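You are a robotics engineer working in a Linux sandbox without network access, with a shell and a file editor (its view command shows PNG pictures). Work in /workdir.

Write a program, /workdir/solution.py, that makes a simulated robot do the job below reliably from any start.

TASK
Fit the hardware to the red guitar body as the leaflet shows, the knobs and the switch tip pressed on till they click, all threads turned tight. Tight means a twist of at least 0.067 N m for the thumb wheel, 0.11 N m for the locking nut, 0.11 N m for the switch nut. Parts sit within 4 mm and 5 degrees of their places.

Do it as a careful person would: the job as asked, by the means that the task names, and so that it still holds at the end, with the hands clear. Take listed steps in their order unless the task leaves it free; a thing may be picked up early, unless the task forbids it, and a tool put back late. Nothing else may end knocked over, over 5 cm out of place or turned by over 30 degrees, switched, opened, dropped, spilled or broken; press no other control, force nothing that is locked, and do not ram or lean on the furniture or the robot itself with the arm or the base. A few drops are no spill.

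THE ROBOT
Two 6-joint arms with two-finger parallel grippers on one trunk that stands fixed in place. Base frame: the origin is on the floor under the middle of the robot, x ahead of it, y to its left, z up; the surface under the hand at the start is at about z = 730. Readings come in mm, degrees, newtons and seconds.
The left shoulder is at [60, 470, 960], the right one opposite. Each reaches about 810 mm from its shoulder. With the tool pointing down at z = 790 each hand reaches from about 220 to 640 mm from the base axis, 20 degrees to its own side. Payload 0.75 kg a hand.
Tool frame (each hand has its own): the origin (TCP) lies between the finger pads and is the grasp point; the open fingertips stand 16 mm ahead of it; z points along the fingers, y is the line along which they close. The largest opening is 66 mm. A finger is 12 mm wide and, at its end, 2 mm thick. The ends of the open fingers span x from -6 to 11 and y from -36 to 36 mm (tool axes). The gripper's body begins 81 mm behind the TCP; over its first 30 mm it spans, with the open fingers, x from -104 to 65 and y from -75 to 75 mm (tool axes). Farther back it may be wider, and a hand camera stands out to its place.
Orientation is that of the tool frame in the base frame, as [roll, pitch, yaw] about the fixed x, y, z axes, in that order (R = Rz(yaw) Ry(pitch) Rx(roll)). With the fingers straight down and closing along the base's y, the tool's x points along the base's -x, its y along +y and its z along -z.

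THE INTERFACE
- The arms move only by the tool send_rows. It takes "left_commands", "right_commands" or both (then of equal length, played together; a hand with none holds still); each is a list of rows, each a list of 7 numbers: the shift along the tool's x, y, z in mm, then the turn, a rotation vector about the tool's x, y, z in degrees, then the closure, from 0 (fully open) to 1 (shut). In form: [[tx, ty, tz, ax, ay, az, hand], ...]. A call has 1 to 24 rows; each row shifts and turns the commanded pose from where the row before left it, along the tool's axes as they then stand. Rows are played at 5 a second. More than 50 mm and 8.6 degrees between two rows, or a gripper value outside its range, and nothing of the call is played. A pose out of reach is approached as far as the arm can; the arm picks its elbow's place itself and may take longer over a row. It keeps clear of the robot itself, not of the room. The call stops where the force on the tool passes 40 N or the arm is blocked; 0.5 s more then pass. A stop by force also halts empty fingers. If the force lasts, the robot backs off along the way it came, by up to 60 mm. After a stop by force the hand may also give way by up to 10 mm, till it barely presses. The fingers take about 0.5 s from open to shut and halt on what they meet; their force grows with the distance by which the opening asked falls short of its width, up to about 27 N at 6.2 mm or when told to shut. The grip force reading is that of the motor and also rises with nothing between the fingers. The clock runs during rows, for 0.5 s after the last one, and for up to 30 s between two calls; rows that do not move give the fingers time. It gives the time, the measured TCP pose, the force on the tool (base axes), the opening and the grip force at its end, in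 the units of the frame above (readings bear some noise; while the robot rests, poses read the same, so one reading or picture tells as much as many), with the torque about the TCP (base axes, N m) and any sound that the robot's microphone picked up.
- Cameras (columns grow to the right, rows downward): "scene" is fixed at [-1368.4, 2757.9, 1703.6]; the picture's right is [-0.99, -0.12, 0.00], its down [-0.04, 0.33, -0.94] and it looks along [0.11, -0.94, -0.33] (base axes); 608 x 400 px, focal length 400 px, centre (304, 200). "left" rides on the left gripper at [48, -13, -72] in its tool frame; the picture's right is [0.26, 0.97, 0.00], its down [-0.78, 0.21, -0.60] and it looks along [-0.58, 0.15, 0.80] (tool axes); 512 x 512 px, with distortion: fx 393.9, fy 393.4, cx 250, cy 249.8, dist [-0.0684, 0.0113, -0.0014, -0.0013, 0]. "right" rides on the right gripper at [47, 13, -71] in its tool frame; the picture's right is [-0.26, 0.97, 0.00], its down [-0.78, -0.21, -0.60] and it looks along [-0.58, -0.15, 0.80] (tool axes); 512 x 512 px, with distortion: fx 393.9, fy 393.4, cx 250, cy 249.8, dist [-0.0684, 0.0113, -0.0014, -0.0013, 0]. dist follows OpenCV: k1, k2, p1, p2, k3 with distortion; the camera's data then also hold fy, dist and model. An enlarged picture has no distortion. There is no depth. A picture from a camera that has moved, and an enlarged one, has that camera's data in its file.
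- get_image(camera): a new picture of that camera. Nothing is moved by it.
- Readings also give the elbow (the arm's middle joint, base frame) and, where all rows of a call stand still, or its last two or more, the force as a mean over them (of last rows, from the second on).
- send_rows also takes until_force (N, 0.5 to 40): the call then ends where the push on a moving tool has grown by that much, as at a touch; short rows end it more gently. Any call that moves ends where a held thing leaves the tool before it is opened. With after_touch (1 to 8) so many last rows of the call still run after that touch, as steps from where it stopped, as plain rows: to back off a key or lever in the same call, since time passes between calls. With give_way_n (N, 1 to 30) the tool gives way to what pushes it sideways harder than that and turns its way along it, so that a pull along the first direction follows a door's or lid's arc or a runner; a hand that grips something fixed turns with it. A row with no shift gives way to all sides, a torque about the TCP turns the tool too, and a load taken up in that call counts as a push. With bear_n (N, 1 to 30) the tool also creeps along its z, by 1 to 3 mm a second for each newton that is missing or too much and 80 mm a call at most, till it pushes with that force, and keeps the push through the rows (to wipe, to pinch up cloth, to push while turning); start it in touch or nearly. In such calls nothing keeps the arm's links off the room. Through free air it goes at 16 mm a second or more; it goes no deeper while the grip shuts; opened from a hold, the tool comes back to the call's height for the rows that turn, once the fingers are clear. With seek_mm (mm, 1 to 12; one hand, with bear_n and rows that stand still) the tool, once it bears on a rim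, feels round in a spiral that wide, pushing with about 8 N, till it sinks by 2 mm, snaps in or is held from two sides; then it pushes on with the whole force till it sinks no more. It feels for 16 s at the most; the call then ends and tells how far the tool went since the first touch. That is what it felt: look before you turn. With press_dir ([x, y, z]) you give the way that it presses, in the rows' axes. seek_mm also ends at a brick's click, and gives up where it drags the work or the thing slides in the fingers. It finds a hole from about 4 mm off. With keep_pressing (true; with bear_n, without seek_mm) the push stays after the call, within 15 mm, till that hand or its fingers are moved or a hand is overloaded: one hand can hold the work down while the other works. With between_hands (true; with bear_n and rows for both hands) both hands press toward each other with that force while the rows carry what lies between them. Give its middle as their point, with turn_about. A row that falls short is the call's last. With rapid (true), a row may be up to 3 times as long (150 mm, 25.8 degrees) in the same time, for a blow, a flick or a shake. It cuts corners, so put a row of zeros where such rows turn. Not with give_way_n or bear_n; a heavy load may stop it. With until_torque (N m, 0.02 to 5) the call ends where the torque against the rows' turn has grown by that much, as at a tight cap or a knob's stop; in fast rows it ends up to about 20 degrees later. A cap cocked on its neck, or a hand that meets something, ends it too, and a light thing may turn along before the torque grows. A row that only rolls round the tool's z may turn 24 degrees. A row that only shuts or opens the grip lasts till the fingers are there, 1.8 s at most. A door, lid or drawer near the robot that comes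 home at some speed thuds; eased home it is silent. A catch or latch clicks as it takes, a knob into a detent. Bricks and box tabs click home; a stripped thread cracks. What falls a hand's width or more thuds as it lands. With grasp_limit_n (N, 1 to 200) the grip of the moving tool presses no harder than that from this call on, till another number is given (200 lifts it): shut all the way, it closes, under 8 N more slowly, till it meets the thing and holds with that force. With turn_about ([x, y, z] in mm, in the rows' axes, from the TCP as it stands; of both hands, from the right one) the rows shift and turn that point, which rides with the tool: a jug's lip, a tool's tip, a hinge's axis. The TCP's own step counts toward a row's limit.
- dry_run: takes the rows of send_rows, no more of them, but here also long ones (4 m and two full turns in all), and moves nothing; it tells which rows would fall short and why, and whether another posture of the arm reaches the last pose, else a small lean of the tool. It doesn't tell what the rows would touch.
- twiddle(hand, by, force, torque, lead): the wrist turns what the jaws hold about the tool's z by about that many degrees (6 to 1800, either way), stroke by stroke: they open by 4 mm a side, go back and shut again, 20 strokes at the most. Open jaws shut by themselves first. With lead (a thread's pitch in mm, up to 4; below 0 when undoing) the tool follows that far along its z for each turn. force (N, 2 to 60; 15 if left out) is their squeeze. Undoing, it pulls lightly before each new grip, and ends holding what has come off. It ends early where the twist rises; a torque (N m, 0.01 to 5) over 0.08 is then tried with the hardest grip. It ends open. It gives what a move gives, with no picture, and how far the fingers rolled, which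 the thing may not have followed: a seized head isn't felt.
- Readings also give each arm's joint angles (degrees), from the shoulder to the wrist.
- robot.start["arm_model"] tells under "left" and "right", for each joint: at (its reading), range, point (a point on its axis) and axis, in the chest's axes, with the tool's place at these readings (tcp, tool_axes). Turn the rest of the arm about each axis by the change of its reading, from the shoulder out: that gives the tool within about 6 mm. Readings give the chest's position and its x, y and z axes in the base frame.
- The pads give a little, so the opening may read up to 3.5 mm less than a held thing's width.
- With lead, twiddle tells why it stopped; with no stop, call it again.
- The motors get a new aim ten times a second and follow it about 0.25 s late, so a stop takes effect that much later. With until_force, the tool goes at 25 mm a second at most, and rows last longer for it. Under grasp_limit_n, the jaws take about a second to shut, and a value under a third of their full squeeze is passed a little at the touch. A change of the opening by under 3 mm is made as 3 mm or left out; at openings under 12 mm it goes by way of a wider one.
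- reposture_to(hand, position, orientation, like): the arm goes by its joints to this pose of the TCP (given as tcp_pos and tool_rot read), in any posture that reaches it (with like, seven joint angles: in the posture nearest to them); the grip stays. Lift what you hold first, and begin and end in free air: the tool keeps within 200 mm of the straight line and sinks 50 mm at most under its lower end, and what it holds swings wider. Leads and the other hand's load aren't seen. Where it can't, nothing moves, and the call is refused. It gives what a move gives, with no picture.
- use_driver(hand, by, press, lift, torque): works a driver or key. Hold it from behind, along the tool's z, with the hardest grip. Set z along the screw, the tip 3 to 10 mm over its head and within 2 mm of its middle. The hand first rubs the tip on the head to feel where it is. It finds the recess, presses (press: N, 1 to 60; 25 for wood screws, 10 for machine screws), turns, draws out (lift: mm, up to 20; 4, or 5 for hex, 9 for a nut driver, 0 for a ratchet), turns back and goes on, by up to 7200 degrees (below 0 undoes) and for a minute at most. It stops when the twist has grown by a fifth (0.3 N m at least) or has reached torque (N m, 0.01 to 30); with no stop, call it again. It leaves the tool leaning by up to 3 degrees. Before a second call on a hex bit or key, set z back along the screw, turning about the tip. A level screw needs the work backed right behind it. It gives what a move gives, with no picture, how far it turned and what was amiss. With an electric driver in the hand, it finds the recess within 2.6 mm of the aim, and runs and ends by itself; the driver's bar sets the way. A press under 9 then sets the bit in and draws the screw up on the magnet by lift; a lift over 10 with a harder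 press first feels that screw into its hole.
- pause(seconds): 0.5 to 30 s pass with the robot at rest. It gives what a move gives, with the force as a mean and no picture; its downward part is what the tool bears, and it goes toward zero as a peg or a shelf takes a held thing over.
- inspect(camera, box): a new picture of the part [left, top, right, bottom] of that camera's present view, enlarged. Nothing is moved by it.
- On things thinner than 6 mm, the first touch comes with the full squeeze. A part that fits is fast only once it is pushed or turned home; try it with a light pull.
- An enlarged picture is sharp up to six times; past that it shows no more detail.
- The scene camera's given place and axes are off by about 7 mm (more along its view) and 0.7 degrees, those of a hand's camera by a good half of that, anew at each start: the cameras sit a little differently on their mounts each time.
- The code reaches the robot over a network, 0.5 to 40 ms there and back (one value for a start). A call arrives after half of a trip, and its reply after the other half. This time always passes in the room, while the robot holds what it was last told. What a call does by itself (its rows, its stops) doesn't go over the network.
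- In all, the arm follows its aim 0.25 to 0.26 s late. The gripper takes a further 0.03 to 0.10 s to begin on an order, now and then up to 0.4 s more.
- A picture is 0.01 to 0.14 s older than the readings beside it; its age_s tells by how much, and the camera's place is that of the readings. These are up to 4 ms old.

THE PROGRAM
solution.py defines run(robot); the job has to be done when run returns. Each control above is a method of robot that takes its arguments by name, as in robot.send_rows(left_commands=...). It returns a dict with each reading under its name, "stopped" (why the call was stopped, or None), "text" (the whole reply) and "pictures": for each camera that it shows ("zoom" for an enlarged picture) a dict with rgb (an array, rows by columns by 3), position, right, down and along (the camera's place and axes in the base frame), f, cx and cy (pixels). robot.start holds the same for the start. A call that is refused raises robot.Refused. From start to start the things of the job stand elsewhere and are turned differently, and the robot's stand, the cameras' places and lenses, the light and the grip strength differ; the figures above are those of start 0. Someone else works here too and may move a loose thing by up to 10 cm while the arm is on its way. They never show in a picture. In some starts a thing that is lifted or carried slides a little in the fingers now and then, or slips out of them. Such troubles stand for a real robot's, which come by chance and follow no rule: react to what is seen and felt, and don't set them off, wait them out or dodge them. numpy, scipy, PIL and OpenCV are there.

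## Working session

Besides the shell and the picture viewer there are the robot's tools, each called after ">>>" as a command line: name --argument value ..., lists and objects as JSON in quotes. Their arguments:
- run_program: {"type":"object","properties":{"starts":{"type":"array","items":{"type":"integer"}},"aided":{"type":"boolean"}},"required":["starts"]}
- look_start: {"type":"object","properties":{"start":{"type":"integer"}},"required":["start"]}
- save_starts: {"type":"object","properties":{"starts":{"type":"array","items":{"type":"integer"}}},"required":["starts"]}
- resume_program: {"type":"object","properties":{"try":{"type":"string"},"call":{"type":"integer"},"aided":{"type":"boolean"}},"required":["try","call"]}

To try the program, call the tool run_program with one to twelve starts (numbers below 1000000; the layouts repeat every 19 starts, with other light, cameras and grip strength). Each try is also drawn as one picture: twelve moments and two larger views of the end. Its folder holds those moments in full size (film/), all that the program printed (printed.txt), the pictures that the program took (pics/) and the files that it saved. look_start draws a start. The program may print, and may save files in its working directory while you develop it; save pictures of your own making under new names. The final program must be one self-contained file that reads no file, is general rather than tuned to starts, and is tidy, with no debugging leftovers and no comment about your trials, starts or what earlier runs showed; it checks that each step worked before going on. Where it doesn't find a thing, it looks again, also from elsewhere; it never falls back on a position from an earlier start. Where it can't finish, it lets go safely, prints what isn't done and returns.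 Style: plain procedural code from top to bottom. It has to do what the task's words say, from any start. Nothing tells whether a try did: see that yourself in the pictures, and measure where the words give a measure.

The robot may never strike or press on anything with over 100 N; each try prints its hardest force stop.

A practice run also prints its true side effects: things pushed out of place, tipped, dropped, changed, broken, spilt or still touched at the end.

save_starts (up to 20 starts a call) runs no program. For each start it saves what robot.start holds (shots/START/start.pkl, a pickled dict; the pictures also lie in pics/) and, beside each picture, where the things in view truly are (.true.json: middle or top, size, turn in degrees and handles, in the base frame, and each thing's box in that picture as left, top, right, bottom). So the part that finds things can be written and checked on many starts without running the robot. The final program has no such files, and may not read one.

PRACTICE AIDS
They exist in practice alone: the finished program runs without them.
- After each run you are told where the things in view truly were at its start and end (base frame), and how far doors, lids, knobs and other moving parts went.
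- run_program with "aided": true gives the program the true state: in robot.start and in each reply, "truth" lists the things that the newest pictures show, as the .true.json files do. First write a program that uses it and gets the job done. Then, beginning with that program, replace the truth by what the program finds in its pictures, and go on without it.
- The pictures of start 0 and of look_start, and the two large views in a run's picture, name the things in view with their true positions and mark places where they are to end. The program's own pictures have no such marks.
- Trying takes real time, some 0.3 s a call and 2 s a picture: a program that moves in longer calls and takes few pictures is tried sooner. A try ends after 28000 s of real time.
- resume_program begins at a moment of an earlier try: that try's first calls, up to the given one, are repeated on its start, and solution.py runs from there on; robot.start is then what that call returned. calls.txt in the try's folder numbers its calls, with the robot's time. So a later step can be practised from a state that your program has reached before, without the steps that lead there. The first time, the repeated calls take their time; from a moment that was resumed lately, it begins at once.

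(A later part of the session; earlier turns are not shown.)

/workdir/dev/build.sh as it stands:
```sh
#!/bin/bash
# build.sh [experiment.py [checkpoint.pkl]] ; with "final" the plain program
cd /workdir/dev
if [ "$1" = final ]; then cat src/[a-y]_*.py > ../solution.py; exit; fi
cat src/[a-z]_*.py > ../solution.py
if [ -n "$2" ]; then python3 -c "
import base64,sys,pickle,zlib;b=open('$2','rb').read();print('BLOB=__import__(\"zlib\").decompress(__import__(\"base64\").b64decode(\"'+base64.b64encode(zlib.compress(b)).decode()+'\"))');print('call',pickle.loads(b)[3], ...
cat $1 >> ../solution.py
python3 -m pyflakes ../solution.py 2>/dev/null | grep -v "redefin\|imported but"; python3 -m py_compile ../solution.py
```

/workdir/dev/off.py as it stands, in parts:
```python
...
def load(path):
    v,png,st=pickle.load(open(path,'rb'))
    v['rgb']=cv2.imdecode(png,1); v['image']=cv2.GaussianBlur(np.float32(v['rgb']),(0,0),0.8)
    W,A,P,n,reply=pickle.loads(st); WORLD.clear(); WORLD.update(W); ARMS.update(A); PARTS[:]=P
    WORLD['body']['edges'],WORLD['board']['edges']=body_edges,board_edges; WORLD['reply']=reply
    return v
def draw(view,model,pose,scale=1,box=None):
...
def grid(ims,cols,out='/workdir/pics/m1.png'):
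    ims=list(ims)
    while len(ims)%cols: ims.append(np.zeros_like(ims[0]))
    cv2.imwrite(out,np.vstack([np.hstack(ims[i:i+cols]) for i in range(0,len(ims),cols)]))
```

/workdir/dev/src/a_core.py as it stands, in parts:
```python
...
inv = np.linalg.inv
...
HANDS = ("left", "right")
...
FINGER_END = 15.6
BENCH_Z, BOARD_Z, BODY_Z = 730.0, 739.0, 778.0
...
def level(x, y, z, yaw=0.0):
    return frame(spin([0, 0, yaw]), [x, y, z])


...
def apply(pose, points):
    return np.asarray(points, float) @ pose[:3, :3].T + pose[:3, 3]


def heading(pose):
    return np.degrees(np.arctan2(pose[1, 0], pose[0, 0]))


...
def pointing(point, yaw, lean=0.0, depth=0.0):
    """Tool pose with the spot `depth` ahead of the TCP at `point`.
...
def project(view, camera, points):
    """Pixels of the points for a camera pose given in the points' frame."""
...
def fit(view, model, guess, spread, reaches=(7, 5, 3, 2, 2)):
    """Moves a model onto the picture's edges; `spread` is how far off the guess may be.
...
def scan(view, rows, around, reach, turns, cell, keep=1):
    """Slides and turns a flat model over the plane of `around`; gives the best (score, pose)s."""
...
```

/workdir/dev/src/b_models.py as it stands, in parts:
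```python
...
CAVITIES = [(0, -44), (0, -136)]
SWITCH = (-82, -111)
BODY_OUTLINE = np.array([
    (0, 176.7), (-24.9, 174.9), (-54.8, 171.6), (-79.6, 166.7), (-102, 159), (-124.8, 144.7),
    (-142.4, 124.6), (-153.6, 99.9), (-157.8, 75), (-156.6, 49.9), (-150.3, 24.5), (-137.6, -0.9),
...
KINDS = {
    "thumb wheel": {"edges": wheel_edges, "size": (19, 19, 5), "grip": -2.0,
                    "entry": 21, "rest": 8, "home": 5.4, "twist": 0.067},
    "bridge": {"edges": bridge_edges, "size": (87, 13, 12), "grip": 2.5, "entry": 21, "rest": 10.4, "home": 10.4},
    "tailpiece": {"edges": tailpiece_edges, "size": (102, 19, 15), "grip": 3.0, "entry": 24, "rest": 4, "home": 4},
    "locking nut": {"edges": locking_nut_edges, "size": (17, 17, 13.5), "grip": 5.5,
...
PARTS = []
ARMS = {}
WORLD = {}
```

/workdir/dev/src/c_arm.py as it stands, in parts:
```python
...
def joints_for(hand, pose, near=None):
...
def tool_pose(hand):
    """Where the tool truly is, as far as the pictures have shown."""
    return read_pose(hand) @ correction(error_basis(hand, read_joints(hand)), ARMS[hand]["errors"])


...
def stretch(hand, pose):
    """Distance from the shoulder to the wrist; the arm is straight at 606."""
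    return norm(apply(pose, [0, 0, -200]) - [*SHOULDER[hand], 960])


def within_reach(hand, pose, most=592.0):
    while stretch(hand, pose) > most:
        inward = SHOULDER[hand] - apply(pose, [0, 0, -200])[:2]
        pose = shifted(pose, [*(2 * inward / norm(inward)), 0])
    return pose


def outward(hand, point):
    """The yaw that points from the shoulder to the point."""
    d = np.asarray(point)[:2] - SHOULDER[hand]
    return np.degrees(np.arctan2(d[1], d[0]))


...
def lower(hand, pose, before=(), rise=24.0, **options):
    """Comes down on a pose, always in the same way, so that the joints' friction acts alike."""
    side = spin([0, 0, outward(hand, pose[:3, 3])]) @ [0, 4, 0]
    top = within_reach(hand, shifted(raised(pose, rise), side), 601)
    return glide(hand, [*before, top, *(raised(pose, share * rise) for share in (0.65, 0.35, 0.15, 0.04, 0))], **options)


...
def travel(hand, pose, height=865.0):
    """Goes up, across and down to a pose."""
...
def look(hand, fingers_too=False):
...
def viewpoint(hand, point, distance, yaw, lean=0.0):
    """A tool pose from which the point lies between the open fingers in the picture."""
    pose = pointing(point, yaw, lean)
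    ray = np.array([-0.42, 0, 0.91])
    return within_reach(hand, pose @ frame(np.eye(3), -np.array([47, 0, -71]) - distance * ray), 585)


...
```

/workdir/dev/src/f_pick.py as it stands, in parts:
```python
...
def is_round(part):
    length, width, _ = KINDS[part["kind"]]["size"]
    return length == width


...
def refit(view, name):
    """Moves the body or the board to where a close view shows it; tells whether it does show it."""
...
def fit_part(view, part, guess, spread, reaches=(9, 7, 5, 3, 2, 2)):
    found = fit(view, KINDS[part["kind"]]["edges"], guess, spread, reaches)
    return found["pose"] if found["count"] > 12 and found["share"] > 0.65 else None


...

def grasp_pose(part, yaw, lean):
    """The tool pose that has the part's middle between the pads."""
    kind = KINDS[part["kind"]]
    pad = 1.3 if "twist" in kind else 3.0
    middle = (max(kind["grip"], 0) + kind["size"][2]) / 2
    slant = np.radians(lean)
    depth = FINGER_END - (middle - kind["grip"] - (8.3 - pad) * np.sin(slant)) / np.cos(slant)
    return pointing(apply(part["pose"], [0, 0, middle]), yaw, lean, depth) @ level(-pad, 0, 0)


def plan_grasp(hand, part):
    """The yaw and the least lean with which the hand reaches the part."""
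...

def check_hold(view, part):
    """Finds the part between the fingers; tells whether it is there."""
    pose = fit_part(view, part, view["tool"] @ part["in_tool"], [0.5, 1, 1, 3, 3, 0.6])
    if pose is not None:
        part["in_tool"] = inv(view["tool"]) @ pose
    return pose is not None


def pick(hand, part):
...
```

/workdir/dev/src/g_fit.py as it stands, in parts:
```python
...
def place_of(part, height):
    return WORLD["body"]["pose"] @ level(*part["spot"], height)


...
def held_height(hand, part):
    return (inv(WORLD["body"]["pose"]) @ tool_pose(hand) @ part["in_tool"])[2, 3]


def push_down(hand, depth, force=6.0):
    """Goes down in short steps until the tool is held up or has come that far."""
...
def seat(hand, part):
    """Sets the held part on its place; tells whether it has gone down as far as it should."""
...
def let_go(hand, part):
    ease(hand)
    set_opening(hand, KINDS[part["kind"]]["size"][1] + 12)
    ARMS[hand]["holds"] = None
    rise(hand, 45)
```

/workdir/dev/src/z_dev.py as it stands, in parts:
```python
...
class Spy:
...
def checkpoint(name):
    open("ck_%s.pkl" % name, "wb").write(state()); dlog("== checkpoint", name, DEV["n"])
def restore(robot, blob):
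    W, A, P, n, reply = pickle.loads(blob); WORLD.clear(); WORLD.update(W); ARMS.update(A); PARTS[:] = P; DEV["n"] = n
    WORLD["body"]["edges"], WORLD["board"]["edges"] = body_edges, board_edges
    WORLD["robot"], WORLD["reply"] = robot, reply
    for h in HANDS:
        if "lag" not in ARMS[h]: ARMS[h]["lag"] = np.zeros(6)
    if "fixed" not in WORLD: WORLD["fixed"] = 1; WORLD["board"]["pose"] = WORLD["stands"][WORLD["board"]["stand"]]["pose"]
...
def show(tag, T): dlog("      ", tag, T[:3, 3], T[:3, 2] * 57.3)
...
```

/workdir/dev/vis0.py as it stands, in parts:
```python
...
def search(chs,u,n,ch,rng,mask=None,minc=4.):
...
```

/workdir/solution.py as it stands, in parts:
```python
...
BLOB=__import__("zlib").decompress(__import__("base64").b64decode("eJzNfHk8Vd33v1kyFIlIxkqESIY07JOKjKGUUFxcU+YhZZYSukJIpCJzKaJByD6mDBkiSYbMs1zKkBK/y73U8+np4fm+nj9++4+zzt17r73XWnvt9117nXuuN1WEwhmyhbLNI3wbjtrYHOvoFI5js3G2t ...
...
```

View /workdir/pics/m1.png

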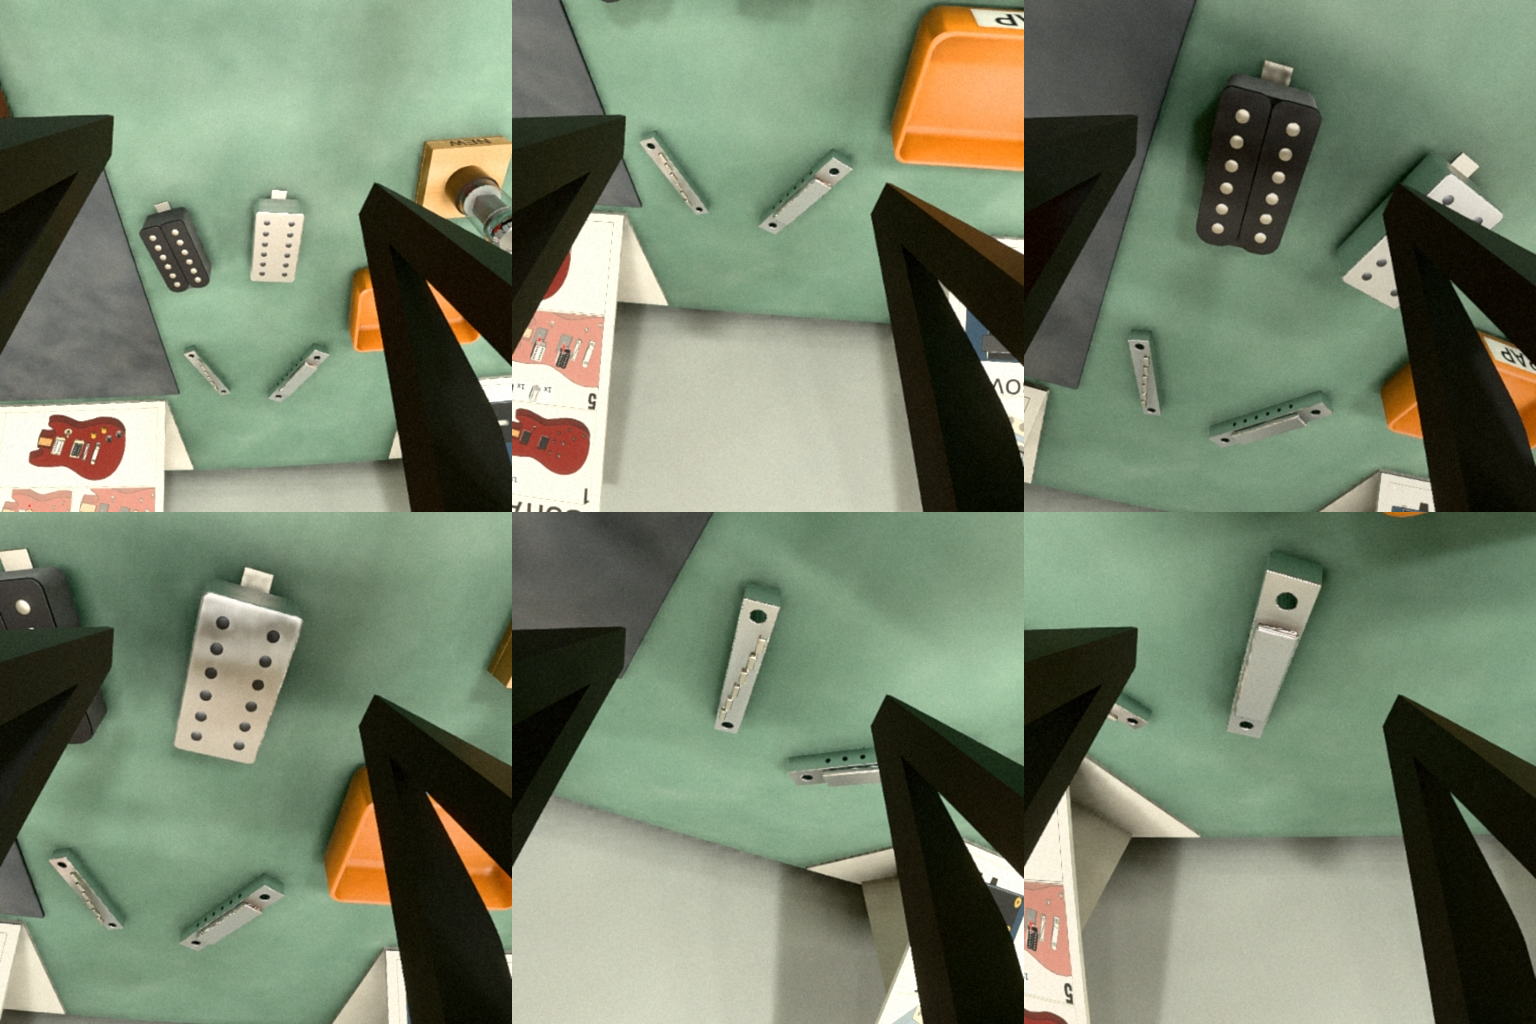

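View /workdir/start0/pics/000_scene.png

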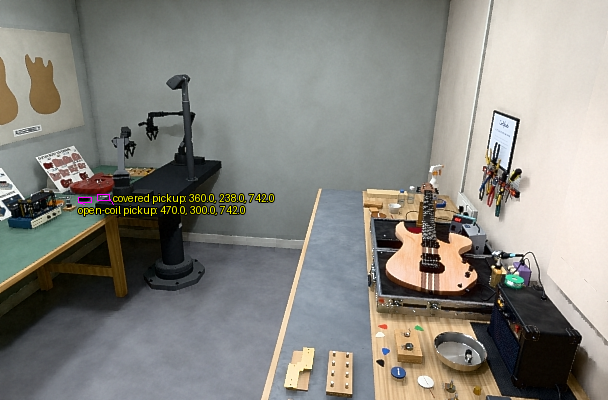

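View /workdir/pics/leaf1.png

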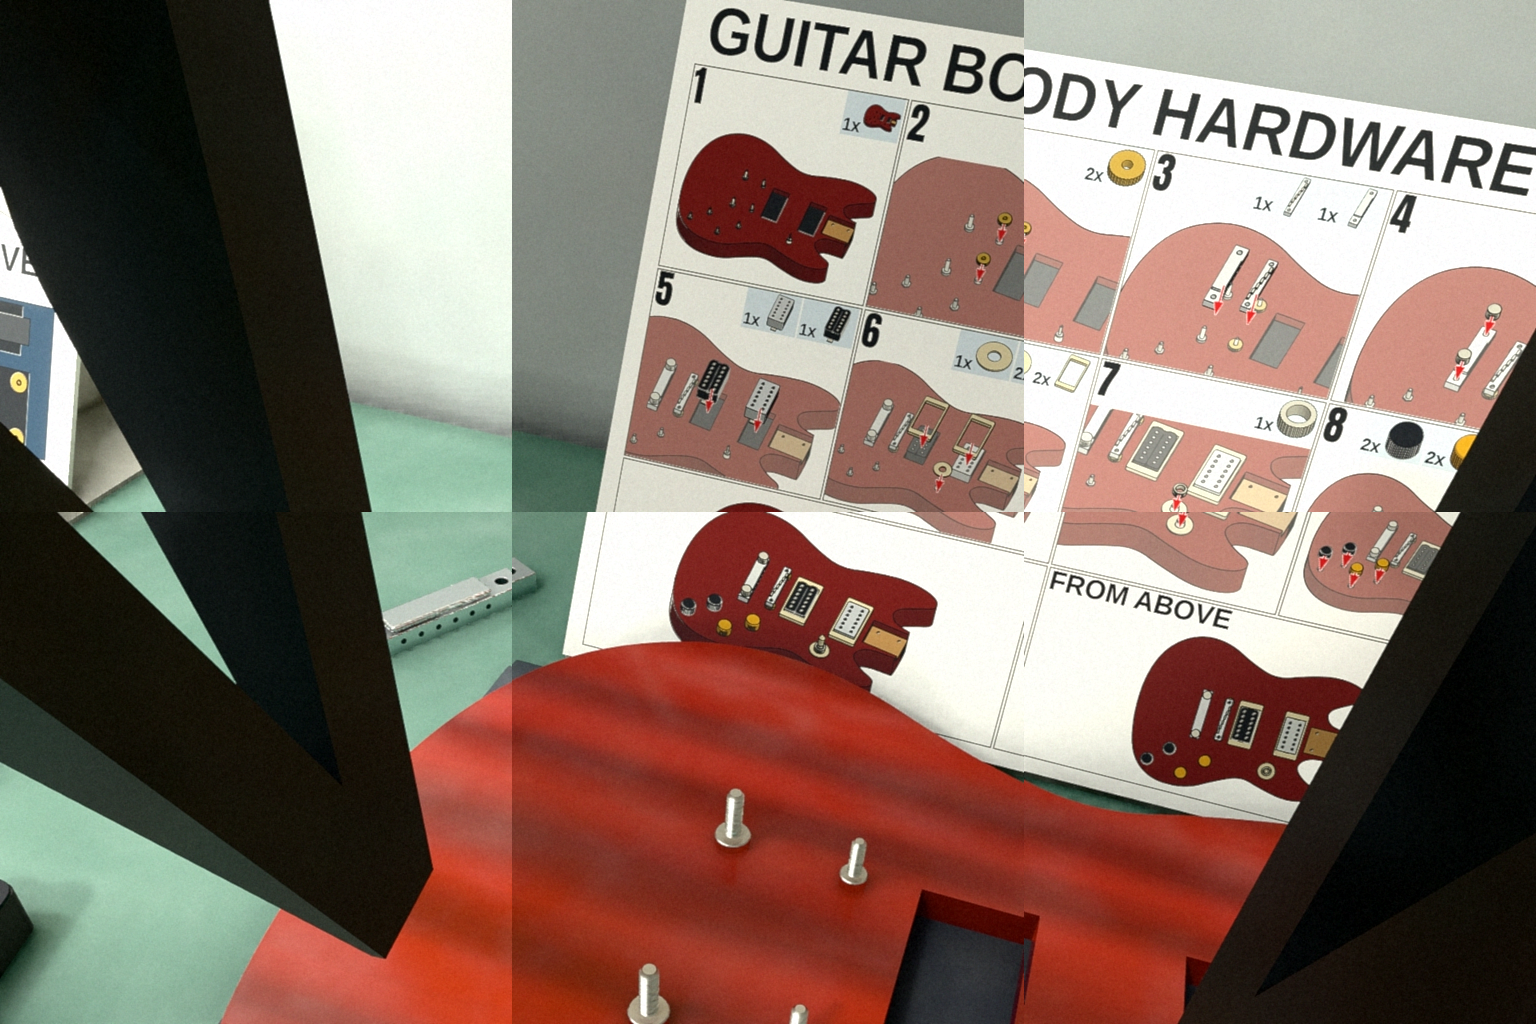

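```bash
cd /workdir/dev && cat ../shots/6/pics/*left.true.json | head -c 5000; ls ../shots/6/pics; cat o2.py | head -40
```

```text
{"time_s": 0.0, "things": [{"name": "open-coil pickup", "centre": [498.0, 245.0, 742.0], "size": [38.0, 84.0, 25.0], "yaw": -79.0, "tilt": 0, "foot_top_z": [730.0, 755.0], "box": [429, 285, 455, 322]}, {"name": "pickup ring", "centre": [635.0, -379.0, 749.0], "size": [47.0, 94.0, 7.0], "yaw": -84.0, "tilt": 0, "foot_top_z": [746.0, 753.0]}, {"name": "covered pickup", "centre": [496.0, 328.0, 742.0], "size": [38.0, 84.0, 25.0], "yaw": -98.0, "tilt": 0, "foot_top_z": [730.0, 755.0], "box": [455, 322, 495, 361]}, {"name": "pickup ring", "centre": [645.0, -479.0, 749.0], "size": [47.0, 94.0, 7.0], "yaw": -84.0, "tilt": 0, "foot_top_z": [746.0, 753.0]}, {"name": "guitar bridge", "centre": [676.0, 243.0, 736.0], "size": [13.0, 87.0, 12.0], "yaw": -70.0, "tilt": 0, "foot_top_z": [730.0, 742.0], "box": [349, 380, 364, 420]}, {"name": "tailpiece", "centre": [690.0, 343.0, 737.0], "size": [19.0, 102.0, 15.0], "yaw": -123.0, "tilt": 0, "foot_top_z": [730.0, 745.0], "box": [378, 417, 398, 435]}, {"name": "switch washer", "centre": [544.0, -369.0, 748.0], "size": [35.0, 33.0, 2.0], "yaw": -84.0, "tilt": 0, "foot_top_z": [747.0, 749.0]}, {"name": "thumb wheel", "centre": [483.0, -361.0, 749.0], "size": [19.0, 18.0, 5.0], "yaw": -84.0, "tilt": 0, "foot_top_z": [747.0, 752.0]}, {"name": "locking nut", "centre": [494.0, -472.0, 746.0], "size": [17.0, 17.0, 14.0], "yaw": -84.0, "tilt": 0, "foot_top_z": [739.0, 752.0]}, {"name": "thumb wheel", "centre": [488.0, -416.0, 749.0], "size": [19.0, 18.0, 5.0], "yaw": -84.0, "tilt": 0, "foot_top_z": [747.0, 752.0]}, {"name": "locking nut", "centre": [500.0, -528.0, 746.0], "size": [17.0, 17.0, 14.0], "yaw": -84.0, "tilt":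 0, "foot_top_z": [739.0, 752.0]}, {"name": "volume knob", "centre": [423.0, -367.0, 747.0], "size": [26.0, 26.0, 16.0], "yaw": -84.0, "tilt": 0, "foot_top_z": [739.0, 755.0]}, {"name": "volume knob", "centre": [434.0, -478.0, 747.0], "size": [26.0, 26.0, 16.0], "yaw": -84.0, "tilt": 0, "foot_top_z": [739.0, 755.0]}, {"name": "tone knob", "centre": [429.0, -422.0, 747.0], "size": [26.0, 26.0, 16.0], "yaw": -84.0, "tilt": 0, "foot_top_z": [739.0, 755.0]}, {"name": "tone knob", "centre": [440.0, -534.0, 747.0], "size": [26.0, 26.0, 16.0], "yaw": -84.0, "tilt": 0, "foot_top_z": [739.0, 755.0]}, {"name": "switch nut", "centre": [551.0, -438.0, 751.0], "size": [20.0, 19.0, 8.0], "yaw": -84.0, "tilt": 0, "foot_top_z": [747.0, 755.0]}]}000_left.json
000_left.png
000_left.true.json
000_right.json
000_right.png
000_right.true.json
000_scene.json
000_scene.png
000_scene.true.json
exec(open('/workdir/dev/off.py').read())
import json
boards=[];lefts=[]
for s in range(19):
    T={}
    for f in glob.glob('../shots/%d/pics/*.true.json'%s):
        for t in json.load(open(f))['things']: T[(t['name'],tuple(t['centre']))]=t
    for (m,c),t in T.items():
        if m=='switch nut': boards.append(level(c[0],c[1],0,t['yaw']+90))
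        if m in('open-coil pickup','covered pickup','guitar bridge','tailpiece'): lefts.append((level(c[0],c[1],0,t['yaw']),t['size']))
        if m in('guitar body','parts board'): print(s,t)
pickle.dump((boards,lefts),open('layouts.pkl','wb'))
OUT=np.c_[BODY_OUTLINE,np.zeros(len(BODY_OUTLINE))]
def gap(P,B,hx,hy):
    q=np.abs(apply(inv(B),P)[:,:2])-[hx,hy]; return (norm(np.maximum(q,0),axis=1)+np.minimum(q.max(1),0)).min()
# obstacle distance map
xs=np.arange(100,800,2.);ys=np.arange(-400,300,2.);X,Y=np.meshgrid(xs,ys,indexing='ij');P=np.c_[X.ravel(),Y.ravel(),0*X.ravel()]
D=P[:,0]-150
for B,hx,hy in [(B,150,110) for B in boards]+[(B,s[0]/2,s[1]/2) for B,s in lefts]:
    q=np.abs(apply(inv(B),P)[:,:2])-[hx,hy]; D=np.minimum(D,norm(np.maximum(q,0),axis=1)+np.minimum(q.max(1),0))
D=D.reshape(X.shape); np.save('dist.npy',D)
def clear(G):
    p=apply(G,OUT); return D[np.clip(((p[:,0]-100)/2).astype(int),0,349),np.clip(((p[:,1]+400)/2).astype(int),0,349)].min()
for x in range(250,720,50): print(x,ys[np.argmax(D[(x-100)//2]>0)],ys[len(ys)-np.argmax(D[(x-100)//2][::-1]>0)-1])
spots=np.array([(*p,0) for p in POSTS+STUDS+POTS+CAVITIES+[SWITCH]])
for th in range(0,120,10):
    best=None
    for x in range(300,470,5):
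        for y in range(-140,30,5):
            G=level(x,y,0,th)
            if clear(G)<22: continue
            r=norm(apply(G,spots)[:,:2]-SHOULDER['right'],axis=1)
            if best is None or r.max()<best[0]: best=(r.max(),x,y,r.round())
    print(th,best)
```

```bash
cd /workdir/dev && cat > o10.py <<'E'
from off import *
T={'open-coil pickup':(498,245,11),'covered pickup':(496,328,-8),'bridge':(676,243,20),'tailpiece':(690,343,-33)}
ims=[]
for n,k in ((81,'open-coil pickup'),(83,'covered pickup'),(85,'bridge'),(87,'tailpiece'),(79,'bridge'),(79,'tailpiece')):
    v=load('../runs/032_start6/v%04d.pkl'%n); x,y,a=T[k]; G=level(x,y,730,a); E=KINDS[k]['edges']
    rows=E(apply(inv(G),v['camera'][:3,3])); s,G2=scan(v,rows,G,20,range(-6,7,2),1.0)[0]
    f=fit(v,E,G2,[.3,.3,3,3,3,1.5],(9,7,5,3,2,2)); print(n,k,s,f['count'],f['share'],f['pose'][:3,3],heading(f['pose']))
    u=project(v,v['camera'],apply(f['pose'],[0,0,10])).astype(int); u=np.clip(u,128,384)
    ims.append(draw(v,E,f['pose'],2,(u[0]-128,u[1]-128,u[0]+128,u[1]+128)))
grid(ims,3)
E
python3 o10.py
```

```text
81 open-coil pickup 0.7378988 142 0.9859154929577465 [501.88 246.41 730.44] 10.949280077283207
83 covered pickup 0.7518049 156 0.9807692307692307 [499.14 329.08 730.97] -8.223421846448305
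85 bridge 0.7952372 100 1.0 [680.27 244.84 729.93] 20.616837120453734
87 tailpiece 0.75605047 116 0.9913793103448276 [694.04 344.44 730.25] -33.19073373450165
79 bridge 0.696152 100 0.99 [679.87 244.91 730.17] 20.574467483779397
79 tailpiece 0.68433225 116 0.896551724137931 [693.09 344.87 730.56] -33.02978296928014
```

View /workdir/pics/m1.png

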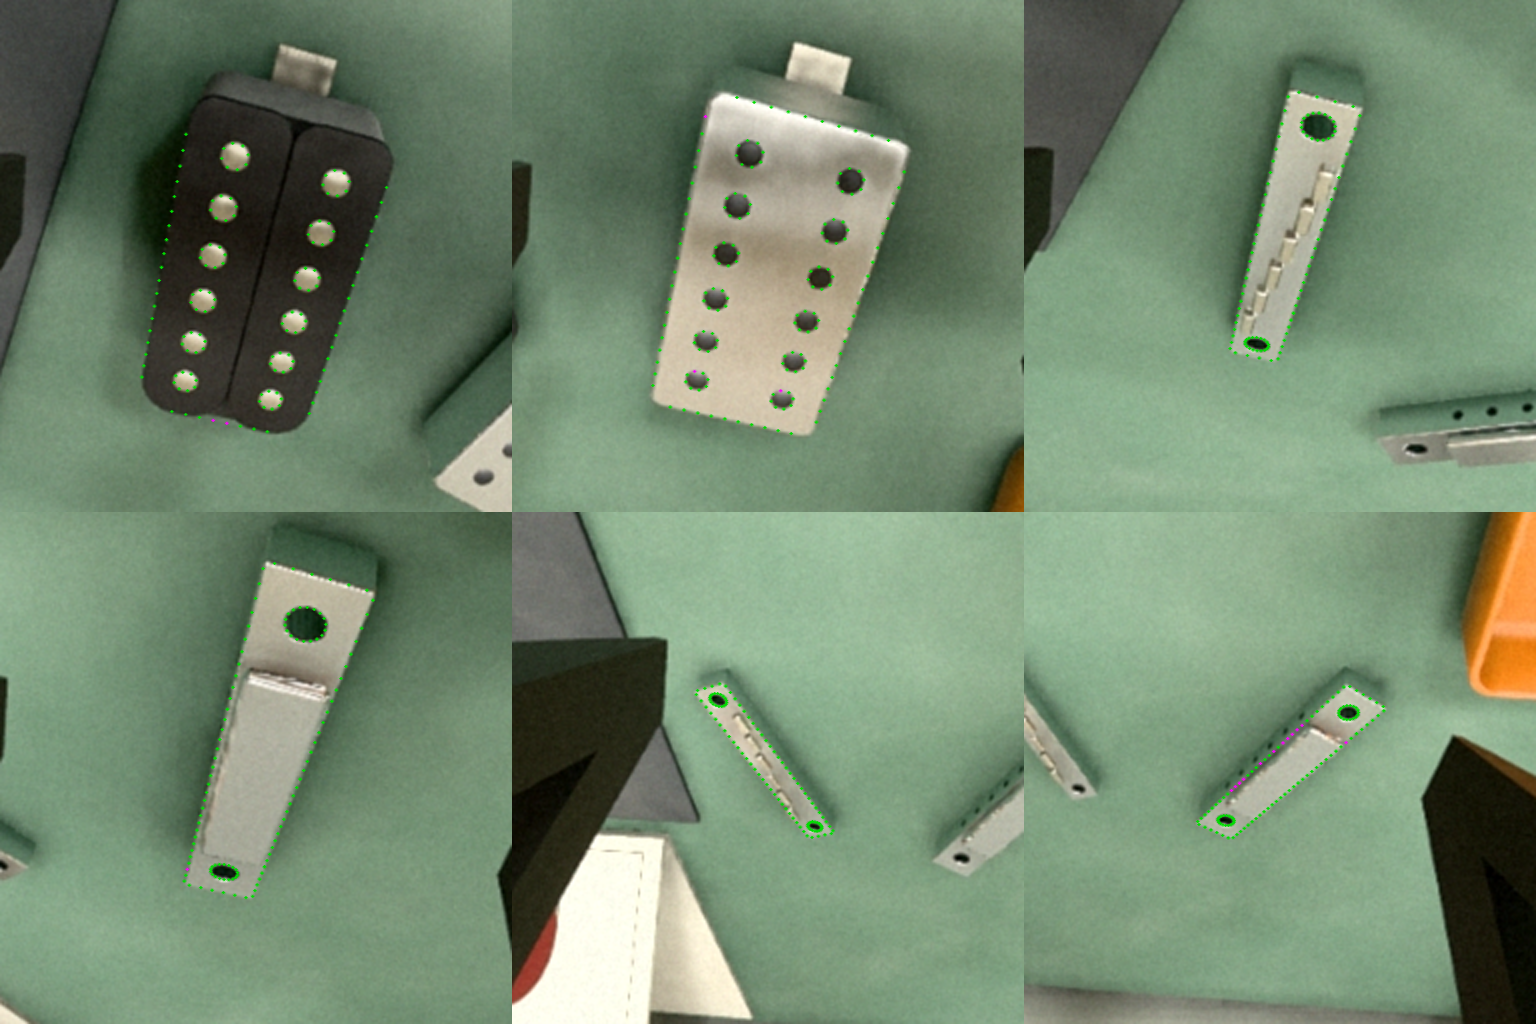

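```bash
cd /workdir/dev && cat > o11.py <<'E'
from off import *
v=load('../runs/032_start6/v0087.pkl')
for h in HANDS: print(h,ARMS[h]['model']['range'])
G=WORLD['body']['pose']; print(G[:3,3],heading(G))
P=apply(G,[5,118,8])
for h,yaw,lean in (('left',-55,35),('left',-55,0),('left',53,0),('left',53,15),('left',40,15),('right',53,14),('right',40,16)):
    near=np.array([0,30,50,0,90,0.]) if h=='left' else np.array([50,30,50,0,90,0.])
    T=pointing(P,yaw,lean,15); print(h,yaw,lean,'%.0f'%stretch(h,T),joints_for(h,T,near))
import json
for s in range(19):
    T={}
    for f in glob.glob('../shots/%d/pics/*.true.json'%s):
        for t in json.load(open(f))['things']: T[t['name']]=t
    o=[]
    for k,n in (('bridge','guitar bridge'),('tailpiece','tailpiece'),('open-coil pickup',)*2,('covered pickup',)*2):
        if n in T:
            t=T[n]; p={'kind':k,'pose':level(*t['centre'][:2],730,t['yaw']+90)}
            o.append('%s (%d,%d) %d lean %d'%(k[:4],*t['centre'][:2],t['yaw']+90,plan_grasp('left',p)[1]))
    print(s,' | '.join(o))
E
python3 o11.py
```

```text
left [[-175.0, 175.0], [-104.0, 70.0], [0.0, 0.0], [2.0, 178.0], [-175.0, 175.0], [-105.0, 126.0], [-175.0, 175.0]]
right [[-175.0, 175.0], [-104.0, 70.0], [0.0, 0.0], [2.0, 178.0], [-175.0, 175.0], [-105.0, 126.0], [-175.0, 175.0]]
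[345.7  -29.84 777.51] 7.887279247184408
left -55 35 347 [ 54.36  24.28 121.18  10.89  -0.32 -11.47]
left -55 0 472 [54.34 35.53 88.77  0.   55.74 -0.71]
left 53 0 472 [ 54.33  35.52  88.79   0.06  55.67 107.25]
left 53 15 491 [ 60.55  39.46  82.91 -15.19  64.52 120.89]
left 40 15 479 [ 60.99  37.5   86.7  -17.03  59.85 110.06]
right 53 14 572 [64.78 56.19 49.92 -3.26 60.25 13.01]
right 40 16 569 [66.21 55.58 51.5  -8.17 58.78 29.54]
0 brid (630,283) 30 lean 13 | tail (742,251) -28 lean 45 | open (470,300) 14 lean 0 | cove (360,238) 26 lean 0
1 tail (652,321) -26 lean 12 | open (457,289) 14 lean 0 | cove (340,271) -24 lean 0
2 brid (701,261) 24 lean 45 | tail (684,344) -5 lean 19 | open (387,272) 24 lean 0 | cove (426,352) 10 lean 0
3 brid (620,243) 10 lean 12 | tail (582,336) -35 lean 0 | open (412,274) 36 lean 0 | cove (470,378) 20 lean 0
4 brid (719,266) 19 lean 45 | tail (606,302) -8 lean 1 | open (418,263) 15 lean 0 | cove (460,329) 3 lean 0
5 brid (676,246) -4 lean 26 | tail (705,339) -25 lean 26 | open (412,260) 1 lean 0 | cove (499,361) 2 lean 0
6 brid (676,243) 20 lean 36 | tail (690,343) -33 lean 23 | open (498,245) 11 lean 0 | cove (496,328) -8 lean 0
7 brid (522,258) 24 lean 0 | tail (715,299) -11 lean 31 | open (415,256) 15 lean 0 | cove (390,346) 31 lean 0
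8 tail (597,335) 6 lean 0 | open (498,273) -3 lean 0
9 brid (596,237) -4 lean 5 | tail (581,348) 1 lean 0 | open (501,291) 13 lean 0 | cove (378,318) -6 lean 0
10 brid (617,255) 6 lean 9 | open (502,289) 1 lean 0 | cove (469,348) 2 lean 0
11 brid (600,264) 11 lean 3 | tail (539,341) 3 lean 0 | open (475,265) 6 lean 0 | cove (420,343) -33 lean 0
12 brid (655,254) -3 lean 19 | tail (701,319) -30 lean 27 | open (476,263) 2 lean 0 | cove (500,342) 21 lean 0
13 brid (655,259) 10 lean 20 | tail (574,332) -28 lean 0 | open (466,252) -6 lean 0 | cove (408,334) -13 lean 0
14 brid (642,250) 2 lean 16 | tail (641,298) 9 lean 12 | open (506,263) -1 lean 0 | cove (475,334) -17 lean 0
15 tail (634,345) 33 lean 7 | open (396,250) 19 lean 0 | cove (474,344) 4 lean 0
16 tail (728,233) 1 lean 45 | open (381,250) -7 lean 0 | cove (374,339) 0 lean 0
17 brid (527,254) -5 lean 0 | tail (738,315) -21 lean 38 | open (374,248) -8 lean 0 | cove (445,360) 20 lean 0
18 brid (656,240) 1 lean 22 | tail (569,309) -10 lean 0 | open (503,239) 4 lean 0 | cove (364,251) 21 lean 0
```

```bash
cd /workdir/dev && python3 - <<'E'
import re
p='src/f_pick.py'; s=open(p).read()
a=s.index('def grasp_pose'); b=s.index('def check_hold')
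s=s[:a]+'''def search(view, part, around, reach):
    """Looks for the part anywhere within reach of a level pose; gives the best fit, or None."""
    edges = KINDS[part["kind"]]["edges"]
    rows, best = edges(apply(inv(around), view["camera"][:3, 3])), None
    for _, guess in scan(view, rows, around, reach, [0] if is_round(part) else range(-88, 91, 4), 1.5, 4):
        found = fit(view, edges, guess, [0.3, 0.3, 3, 3, 3, 2], (7, 5, 3, 2, 2))
        if found["count"] > 0.7 * len(rows) and found["share"] > (best["share"] if best else 0.8):
            best = found
    return best and best["pose"]


def grasp_pose(part, yaw, lean):
    """The tool pose that has the part between the pads; a long part far away is taken by its near half."""
    kind = KINDS[part["kind"]]
    pad = 1.3 if "twist" in kind else 3.0
    middle = (max(kind["grip"], 0) + kind["size"][2]) / 2
    slant = np.radians(lean)
    depth = FINGER_END - (middle - kind["grip"] - (8.3 - pad) * np.sin(slant)) / np.cos(slant)
    along = 0 if is_round(part) else -1.5 * max(lean - 25, 0)
    return pointing(apply(part["pose"], [along, 0, middle]), yaw, lean, depth) @ level(-pad, 0, 0)


def plan_grasp(hand, part):
    """The yaw and the least lean with which the hand reaches the part."""
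    yaw = outward(hand, part["pose"][:3, 3]) if is_round(part) else heading(part["pose"])
    lean = 0.0
    while lean < 45 and stretch(hand, grasp_pose(part, yaw, lean)) > np.interp(lean, [18, 35], [572, 594]):
        lean += 1
    return yaw, lean


'''+s[b:]
s=s.replace('''view["tool"] @ part["in_tool"], [0.5, 1, 1, 3, 3, 0.6])''','''view["tool"] @ part["in_tool"], [0.5, 1 if is_round(part) else 3, 1, 3, 3, 0.6])''')
open(p,'w').write(s)
p='src/g_fit.py'; s=open(p).read()
s+='''

def put_down(hand, part, turn):
    """Lays the held part on the body's tail, turned so far from the body's x."""
    def spot(height):
        return WORLD["body"]["pose"] @ level(*TAIL, height, turn) @ inv(part["in_tool"])

    travel(hand, within_reach(hand, spot(30)))
    view = look(hand)
    if not check_hold(view, part):
        return False
    refit(view, "body")
    lower(hand, spot(4))
    push_down(hand, held_height(hand, part) + 0.5, 4)
    show("laid", inv(WORLD["body"]["pose"]) @ tool_pose(hand) @ part["in_tool"])
    pose = tool_pose(hand) @ part["in_tool"]
    part["pose"] = level(*pose[:2, 3], apply(WORLD["body"]["pose"], [*TAIL, 0])[2], heading(pose))
    let_go(hand, part)
    return True


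def park(hand):
    travel(hand, pointing([290, 330 if hand == "left" else -350, 930], 0))


def hand_over(part):
    """The left hand lays a bench part where the right one reaches it; a slanting grip is changed first."""
    for _ in range(3):
        slanting = plan_grasp("left", part)[1] > 15
        if not pick("left", part) or not put_down("left", part, -60 if slanting else 45):
            return False
        if not slanting:
            park("left")
            return True
    return False
'''
open(p,'w').write(s)
p='src/b_models.py'; s=open(p).read()
s=s.replace("SWITCH = (-82, -111)\n","SWITCH = (-82, -111)\nTAIL = (5, 118)\n")
open(p,'w').write(s)
E
cat > x12.py <<'E'
def result(h, part, dist=170, yaw=50):
    k = KINDS[part["kind"]]
    travel(h, viewpoint(h, place_of(part, k["home"] + k["size"][2] / 2)[:3, 3], dist, yaw)); v = look(h); refit(v, "body")
    p = fit_part(v, part, place_of(part, k["home"]), [1, 1, 2, 2, 2, 4])
    if p is not None: show("result", inv(place_of(part, 0)) @ p)
def run(robot):
    restore(Spy(robot), BLOB)
    h = "right"
    park(h)
    for spot, lean, idx in (((440, 300), 0, (6, 7)), ((650, 290), 20, (2, 3))):
        travel("left", viewpoint("left", np.array([*spot, 740.]), 300, -15, lean)); v = look("left")
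        for i in idx:
            PARTS[i]["pose"] = search(v, PARTS[i], level(*spot, BENCH_Z), 150)
    for i in (2, 3):
        part = PARTS[i]
        park(h)
        assert hand_over(part)
        checkpoint("s%d" % i)
        assert pick(h, part) and seat(h, part)
        let_go(h, part); part["fitted"] = True
        result(h, part)
        checkpoint("p%d" % i)
E
./build.sh x12.py ../runs/032_start6/ck_p1.pkl
```

```text
call 252
```

>>> resume_program --try "032_start6" --call 252

```text
start 6: the program ran to its end; ended at 606 s after 149 calls; force stops 0; side effects: none; picture: runs/033_start6/film.png
truly, at the start (base frame, mm): open-coil pickup middle [498.0, 245.0, 742.0], turned -79.0 degrees; pickup ring middle [635.0, -379.0, 749.0], turned -84.0 degrees; covered pickup middle [496.0, 328.0, 742.0], turned -98.0 degrees; pickup ring middle [645.0, -479.0, 749.0], turned -84.0 degrees; guitar bridge middle [676.0, 243.0, 736.0], turned -70.0 degrees; tailpiece middle [690.0, 343.0, 737.0], turned -123.0 degrees; switch washer middle [544.0, -369.0, 748.0], turned -84.0 degrees; thumb wheel middle [483.0, -361.0, 749.0], turned -84.0 degrees; locking nut middle [494.0, -472.0, 746.0], turned -84.0 degrees; thumb wheel middle [488.0, -416.0, 749.0], turned -84.0 degrees; locking nut middle [500.0, -528.0, 746.0], turned -84.0 degrees; volume knob middle [423.0, -367.0, 747.0], turned -84.0 degrees; volume knob middle [434.0, -478.0, 747.0], turned -84.0 degrees; tone knob middle [429.0, -422.0, 747.0], turned -84.0 degrees; tone knob middle [440.0, -534.0, 747.0], turned -84.0 degrees; switch nut middle [551.0, -438.0, 751.0], turned -84.0 degrees
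truly, at the end (base frame, mm): open-coil pickup middle [498.0, 245.0, 742.0], turned -79.0 degrees; covered pickup middle [496.0, 328.0, 742.0], turned -98.0 degrees; guitar bridge middle [341.0, -33.0, 794.0], turned -82.0 degrees; tailpiece middle [335.0, 12.0, 789.0], turned -82.0 degrees; thumb wheel middle [378.0, -28.0, 786.0], turned -45.0 degrees; thumb wheel middle [304.0, -38.0, 785.0], turned -32.0 degrees; guitar body middle [345.0, -69.0, 769.0], turned -82.0 degrees; valve middle [453.0, 475.0, 779.0], turned -90.0 degrees; valve holder middle [453.0, 475.0, 739.0], turned -90.0 degrees; scrap tray middle [583.0, 460.0, 746.0], turned -90.0 degrees; valve cage middle [486.0, 690.0, 855.0], turned -90.0 degrees
```

```bash
cd /workdir/dev && grep -v "^#" ../runs/033_start6/dev.txt | cut -c1-170; cd ../runs/033_start6; ls f*.jpg | wc -l
```

```text
    f0255_1 open_pickup 123 0.98 [-0.    0.02 -0.99 -0.04  0.23 -0.04] [501.41 246.22 729.96] 11.0
    f0255_2 open_pickup 123 0.82 [-0.    0.05 -1.03  0.41 -0.37 -0.2 ] [491.48 244.23 729.8 ] 11.0
    f0255_3 open_pickup 123 0.81 [ 0.01  0.01 -0.84  0.54 -0.84  0.27] [511.2  248.3  730.27] 11.2
    f0255_4 open_pickup 123 0.66 [ 0.01 -0.   -0.8   0.27 -0.34  0.08] [521.34 250.23 730.08] 11.2
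    f0255_5 covered_pickup 156 0.97 [-0.04 -0.1  -0.24 -0.37  0.53 -0.68] [499.71 329.08 729.32] -8.2
    f0255_6 covered_pickup 156 0.79 [-0.03 -0.09 -0.18 -0.14  0.53 -0.46] [489.44 330.54 729.54] -8.2
    f0255_7 covered_pickup 156 0.80 [-0.03  0.03 -0.27  0.34  0.61 -1.66] [510.92 327.55 728.34] -8.3
    f0255_8 covered_pickup 156 0.71 [-0.02  0.08 -0.02  1.3   0.64 -1.61] [480.37 331.95 728.39] -8.0
    f0257_9 bridge 100 0.99 [-0.02  0.02  0.53  0.37  0.81  0.08] [680.07 244.39 730.08] 20.5
    f0257_10 bridge 100 0.50 [ 0.04  0.07  0.37 -0.04  0.12 -0.19] [701.04 342.63 729.81] -35.6
    f0257_11 bridge 100 0.70 [-0.04 -0.02  0.02  0.61  1.03  0.64] [671.22 241.67 730.64] 20.0
    f0257_12 bridge 100 0.60 [-0.01  0.09  0.29  1.3   1.05 -0.39] [696.66 329.2  729.61] -31.7
    f0257_13 tailpiece 116 0.88 [ 0.02 -0.05 -1.05 -0.62 -0.04  0.74] [692.95 344.29 730.74] -33.1
    f0257_14 tailpiece 116 0.49 [ 0.01 -0.03  0.08 -1.34 -1.31 -0.56] [794.16 177.69 729.44] 0.1
    f0257_15 tailpiece 116 0.59 [-0.06  0.05  0.61  0.97  2.36 -0.3 ] [672.61 246.05 729.7 ] 20.6
    f0257_16 tailpiece 116 0.56 [ 0.01 -0.05 -0.81  0.56 -0.98  0.98] [681.45 351.88 730.98] -32.8
    f0260_17 bridge 70 1.00 [-0.01  0.05  0.02  0.35  0.02 -0.36] [681.33 244.88 729.72] 20.6
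    f0262_18 bridge 100 0.91 [-0.08 -0.37 -0.03 -0.32  0.02 -0.3 ] [681.03 244.79 729.42] 20.5
    f0267_19 bridge 100 0.82 [-0.06 -0.36 -0.03  1.01  0.29 -0.27] [681.88 245.41 729.15] 20.5
       before [-0.35 -0.1  22.47] [-27.26   0.1  -50.4 ]
    f0271_20 bridge 71 0.86 [-0.01 -0.56 -0.02  0.42  0.01  0.23] [679.32 245.5  758.38] 20.3
       after [-0.83  0.01 22.46] [-26.77   0.11 -50.66]
    f0273_21 bridge 74 0.86 [-0.   -0.19  0.35  0.11  0.22 -0.04] [337.6   84.54 813.64] -51.8
    f0273_22 body 30 1.00 [-0.08 -0.18 -0.08  0.44 -0.8   0.09] [346.13 -31.49 777.72] 7.8
       laid [  5.2  118.37  -0.97] [ 0.04  0.11 57.3 ]
    f0281_23 bridge 75 0.88 [-0.01 -0.03 -0.37  0.58  0.45 -0.17] [334.01  87.3  778.08] -52.8
    f0283_24 bridge 83 0.83 [-0.02 -0.11  0.24 -0.12 -0.22 -0.05] [333.76  87.26 778.02] -52.6
    f0286_25 bridge 86 0.76 [-0.02 -0.12 -0.04 -0.07  0.22 -0.1 ] [333.89  87.44 777.92] -52.6
       before [ 3.02 -0.1  17.69] [  0.33  -0.11 -57.3 ]
    f0290_26 bridge 70 0.90 [-0.04 -0.94 -0.04  0.24  0.09 -0.53] [333.22  88.33 810.05] -52.8
       after [ 2.78  0.09 18.21] [  1.27  -0.06 -57.29]
    f0292_27 bridge 70 0.99 [-0.05 -0.11 -0.    0.05 -0.08 -0.25] [335.19  85.67 809.37] 52.8
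    f0292_28 body 0 0.00 [0. 0. 0. 0. 0. 0.] [346.13 -31.49 777.72] 7.8
       laid [  5.03 117.89  -0.12] [-0.12  0.11 57.3 ]
== checkpoint s2 299
    f0301_29 bridge 84 1.00 [ 0.04 -0.15 -0.02  0.06 -0.01 -0.09] [335.04  87.44 778.15] 52.9
    f0303_30 bridge 97 0.96 [ 0.09 -0.37  0.18 -0.03  0.15 -0.46] [334.9   87.51 777.69] 53.0
    f0308_31 bridge 100 0.97 [ 0.07 -0.31  0.03  0.18  0.01 -0.37] [335.01  87.66 777.32] 53.1
       before [ 4.65 -0.91 18.56] [-13.93  -0.09 -55.58]
    f0312_32 bridge 73 0.95 [ 0.1   0.61  0.   -1.82  0.16 -1.24] [333.36  85.54 807.06] 53.0
       after [ 6.72  0.17 19.33] [-14.52  -0.19 -55.43]
    f0314_33 bridge 73 0.85 [ 0.05 -0.35 -0.01  0.2  -0.03 -0.37] [346.19 -28.93 831.  ] 7.7
    f0314_34 body 62 1.00 [-0.12 -0.05  0.03 -0.45  0.55 -0.06] [345.61 -31.01 777.65] 7.8
       over [ 0.32  0.31 24.39] [ 0.12 -0.03 57.3 ]
       down [0.4  0.59 9.92] [-0.02 -0.29 57.3 ]
    f0328_35 body 129 0.87 [-0.07  0.07  0.05  0.41  0.17 -0.27] [345.99 -30.78 777.38] 7.8
    f0328_36 bridge 97 0.84 [-0.36 -0.72 -0.03  0.19  0.2  -0.38] [345.99 -30.59 787.4 ] 7.8
       result [ 0.19  0.2  10.02] [-0.72  0.36 57.29]
== checkpoint p2 328
    f0331_37 tailpiece 78 1.00 [-0.03  0.05 -0.01 -0.09 -0.16 -0.37] [694.17 344.51 730.37] -33.1
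    f0333_38 tailpiece 95 0.93 [-0.04 -0.19  0.02 -0.05 -0.14 -0.17] [694.05 344.41 730.2 ] -33.0
    f0340_39 tailpiece 92 0.95 [-0.02 -0.03 -0.07 -0.02  0.16  0.06] [694.12 344.56 730.26] -33.1
       before [ 9.26 -0.26 21.04] [-21.72   0.23 -53.03]
    f0344_40 tailpiece 79 0.87 [-0.03 -0.39  0.24  1.05 -0.01  0.46] [688.23 345.93 753.86] -33.5
       after [ 8.11 -0.01 21.01] [-21.36   0.26 -53.17]
    f0346_41 tailpiece 79 0.97 [-0.04  0.17 -0.01 -0.23  0.    0.24] [335.66  85.34 813.79] -52.2
    f0346_42 body 31 0.97 [ 0.06 -0.03  0.05 -0.06 -0.52  0.67] [345.99 -31.3  778.06] 7.9
       laid [  5.   117.96  -0.77] [ 0.03 -0.18 57.3 ]
    f0354_43 tailpiece 82 0.94 [-0.02 -0.02 -1.98  0.98  0.58 -0.63] [334.42  86.02 777.69] -51.9
    f0356_44 tailpiece 85 0.87 [-0.01 -0.2   0.06  0.   -0.09 -0.07] [334.35  85.96 777.62] -51.8
    f0358_45 tailpiece 88 0.84 [-0.01 -0.21 -0.04  0.25  0.06 -0.29] [334.55  85.8  777.33] -51.9
       before [ 2.74 -0.6  18.68] [  0.5   -0.12 -57.3 ]
    f0362_46 tailpiece 75 0.95 [ 0.07 -0.68  0.03  0.08  0.11 -0.27] [333.7   88.04 809.72] -51.9
       after [ 2.65  0.11 18.95] [  1.18  -0.19 -57.29]
    f0364_47 tailpiece 76 0.97 [ 0.01  0.22 -0.02  0.1  -0.08  0.08] [334.99  84.93 810.48] 52.6
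    f0364_48 body 0 0.00 [0. 0. 0. 0. 0. 0.] [345.99 -31.3  778.06] 7.9
       laid [  5.63 118.69  -0.18] [ 0.1  -0.35 57.3 ]
== checkpoint s3 371
    f0373_49 tailpiece 94 0.98 [ 0.06 -0.15 -0.15  0.18 -0.02 -0.42] [335.19  88.57 777.89] 52.9
    f0375_50 tailpiece 104 0.95 [ 0.05 -0.4   0.05  0.01  0.2  -0.39] [335.03  88.7  777.5 ] 53.0
    f0378_51 tailpiece 106 0.97 [ 0.03 -0.24  0.07  0.07 -0.26 -0.08] [335.29  88.6  777.42] 53.1
       before [ 5.27 -0.74 19.73] [-13.96  -0.12 -55.57]
    f0382_52 tailpiece 78 1.00 [-0.11 -0.11  0.04  0.35  0.06  0.26] [334.    86.7  805.17] 53.0
       after [ 4.87  0.06 19.57] [-13.85  -0.01 -55.6 ]
    f0384_53 tailpiece 78 0.99 [-0.06  0.19 -0.11 -0.14  0.05  0.18] [339.    17.47 835.74] 8.1
    f0384_54 body 33 1.00 [ 0.02 -0.01 -0.16 -0.2   0.08 -0.55] [345.8  -31.24 777.51] 7.7
       over [-0.13 -0.31 26.21] [-0.15  0.1  57.3 ]
       down [ 0.03 -0.29  3.91] [-0.4  -0.05 57.3 ]
    f0401_55 body 74 0.95 [0.07 0.06 0.06 0.37 0.06 0.26] [346.15 -31.13 777.77] 7.8
    f0401_56 tailpiece 115 0.78 [-0.65 -1.22 -0.27  0.23 -0.17 -1.8 ] [340.12  14.29 780.12] 7.5
       result [ 0.23 -0.17  2.2 ] [-1.22  0.65 57.28]
== checkpoint p3 401
56
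```

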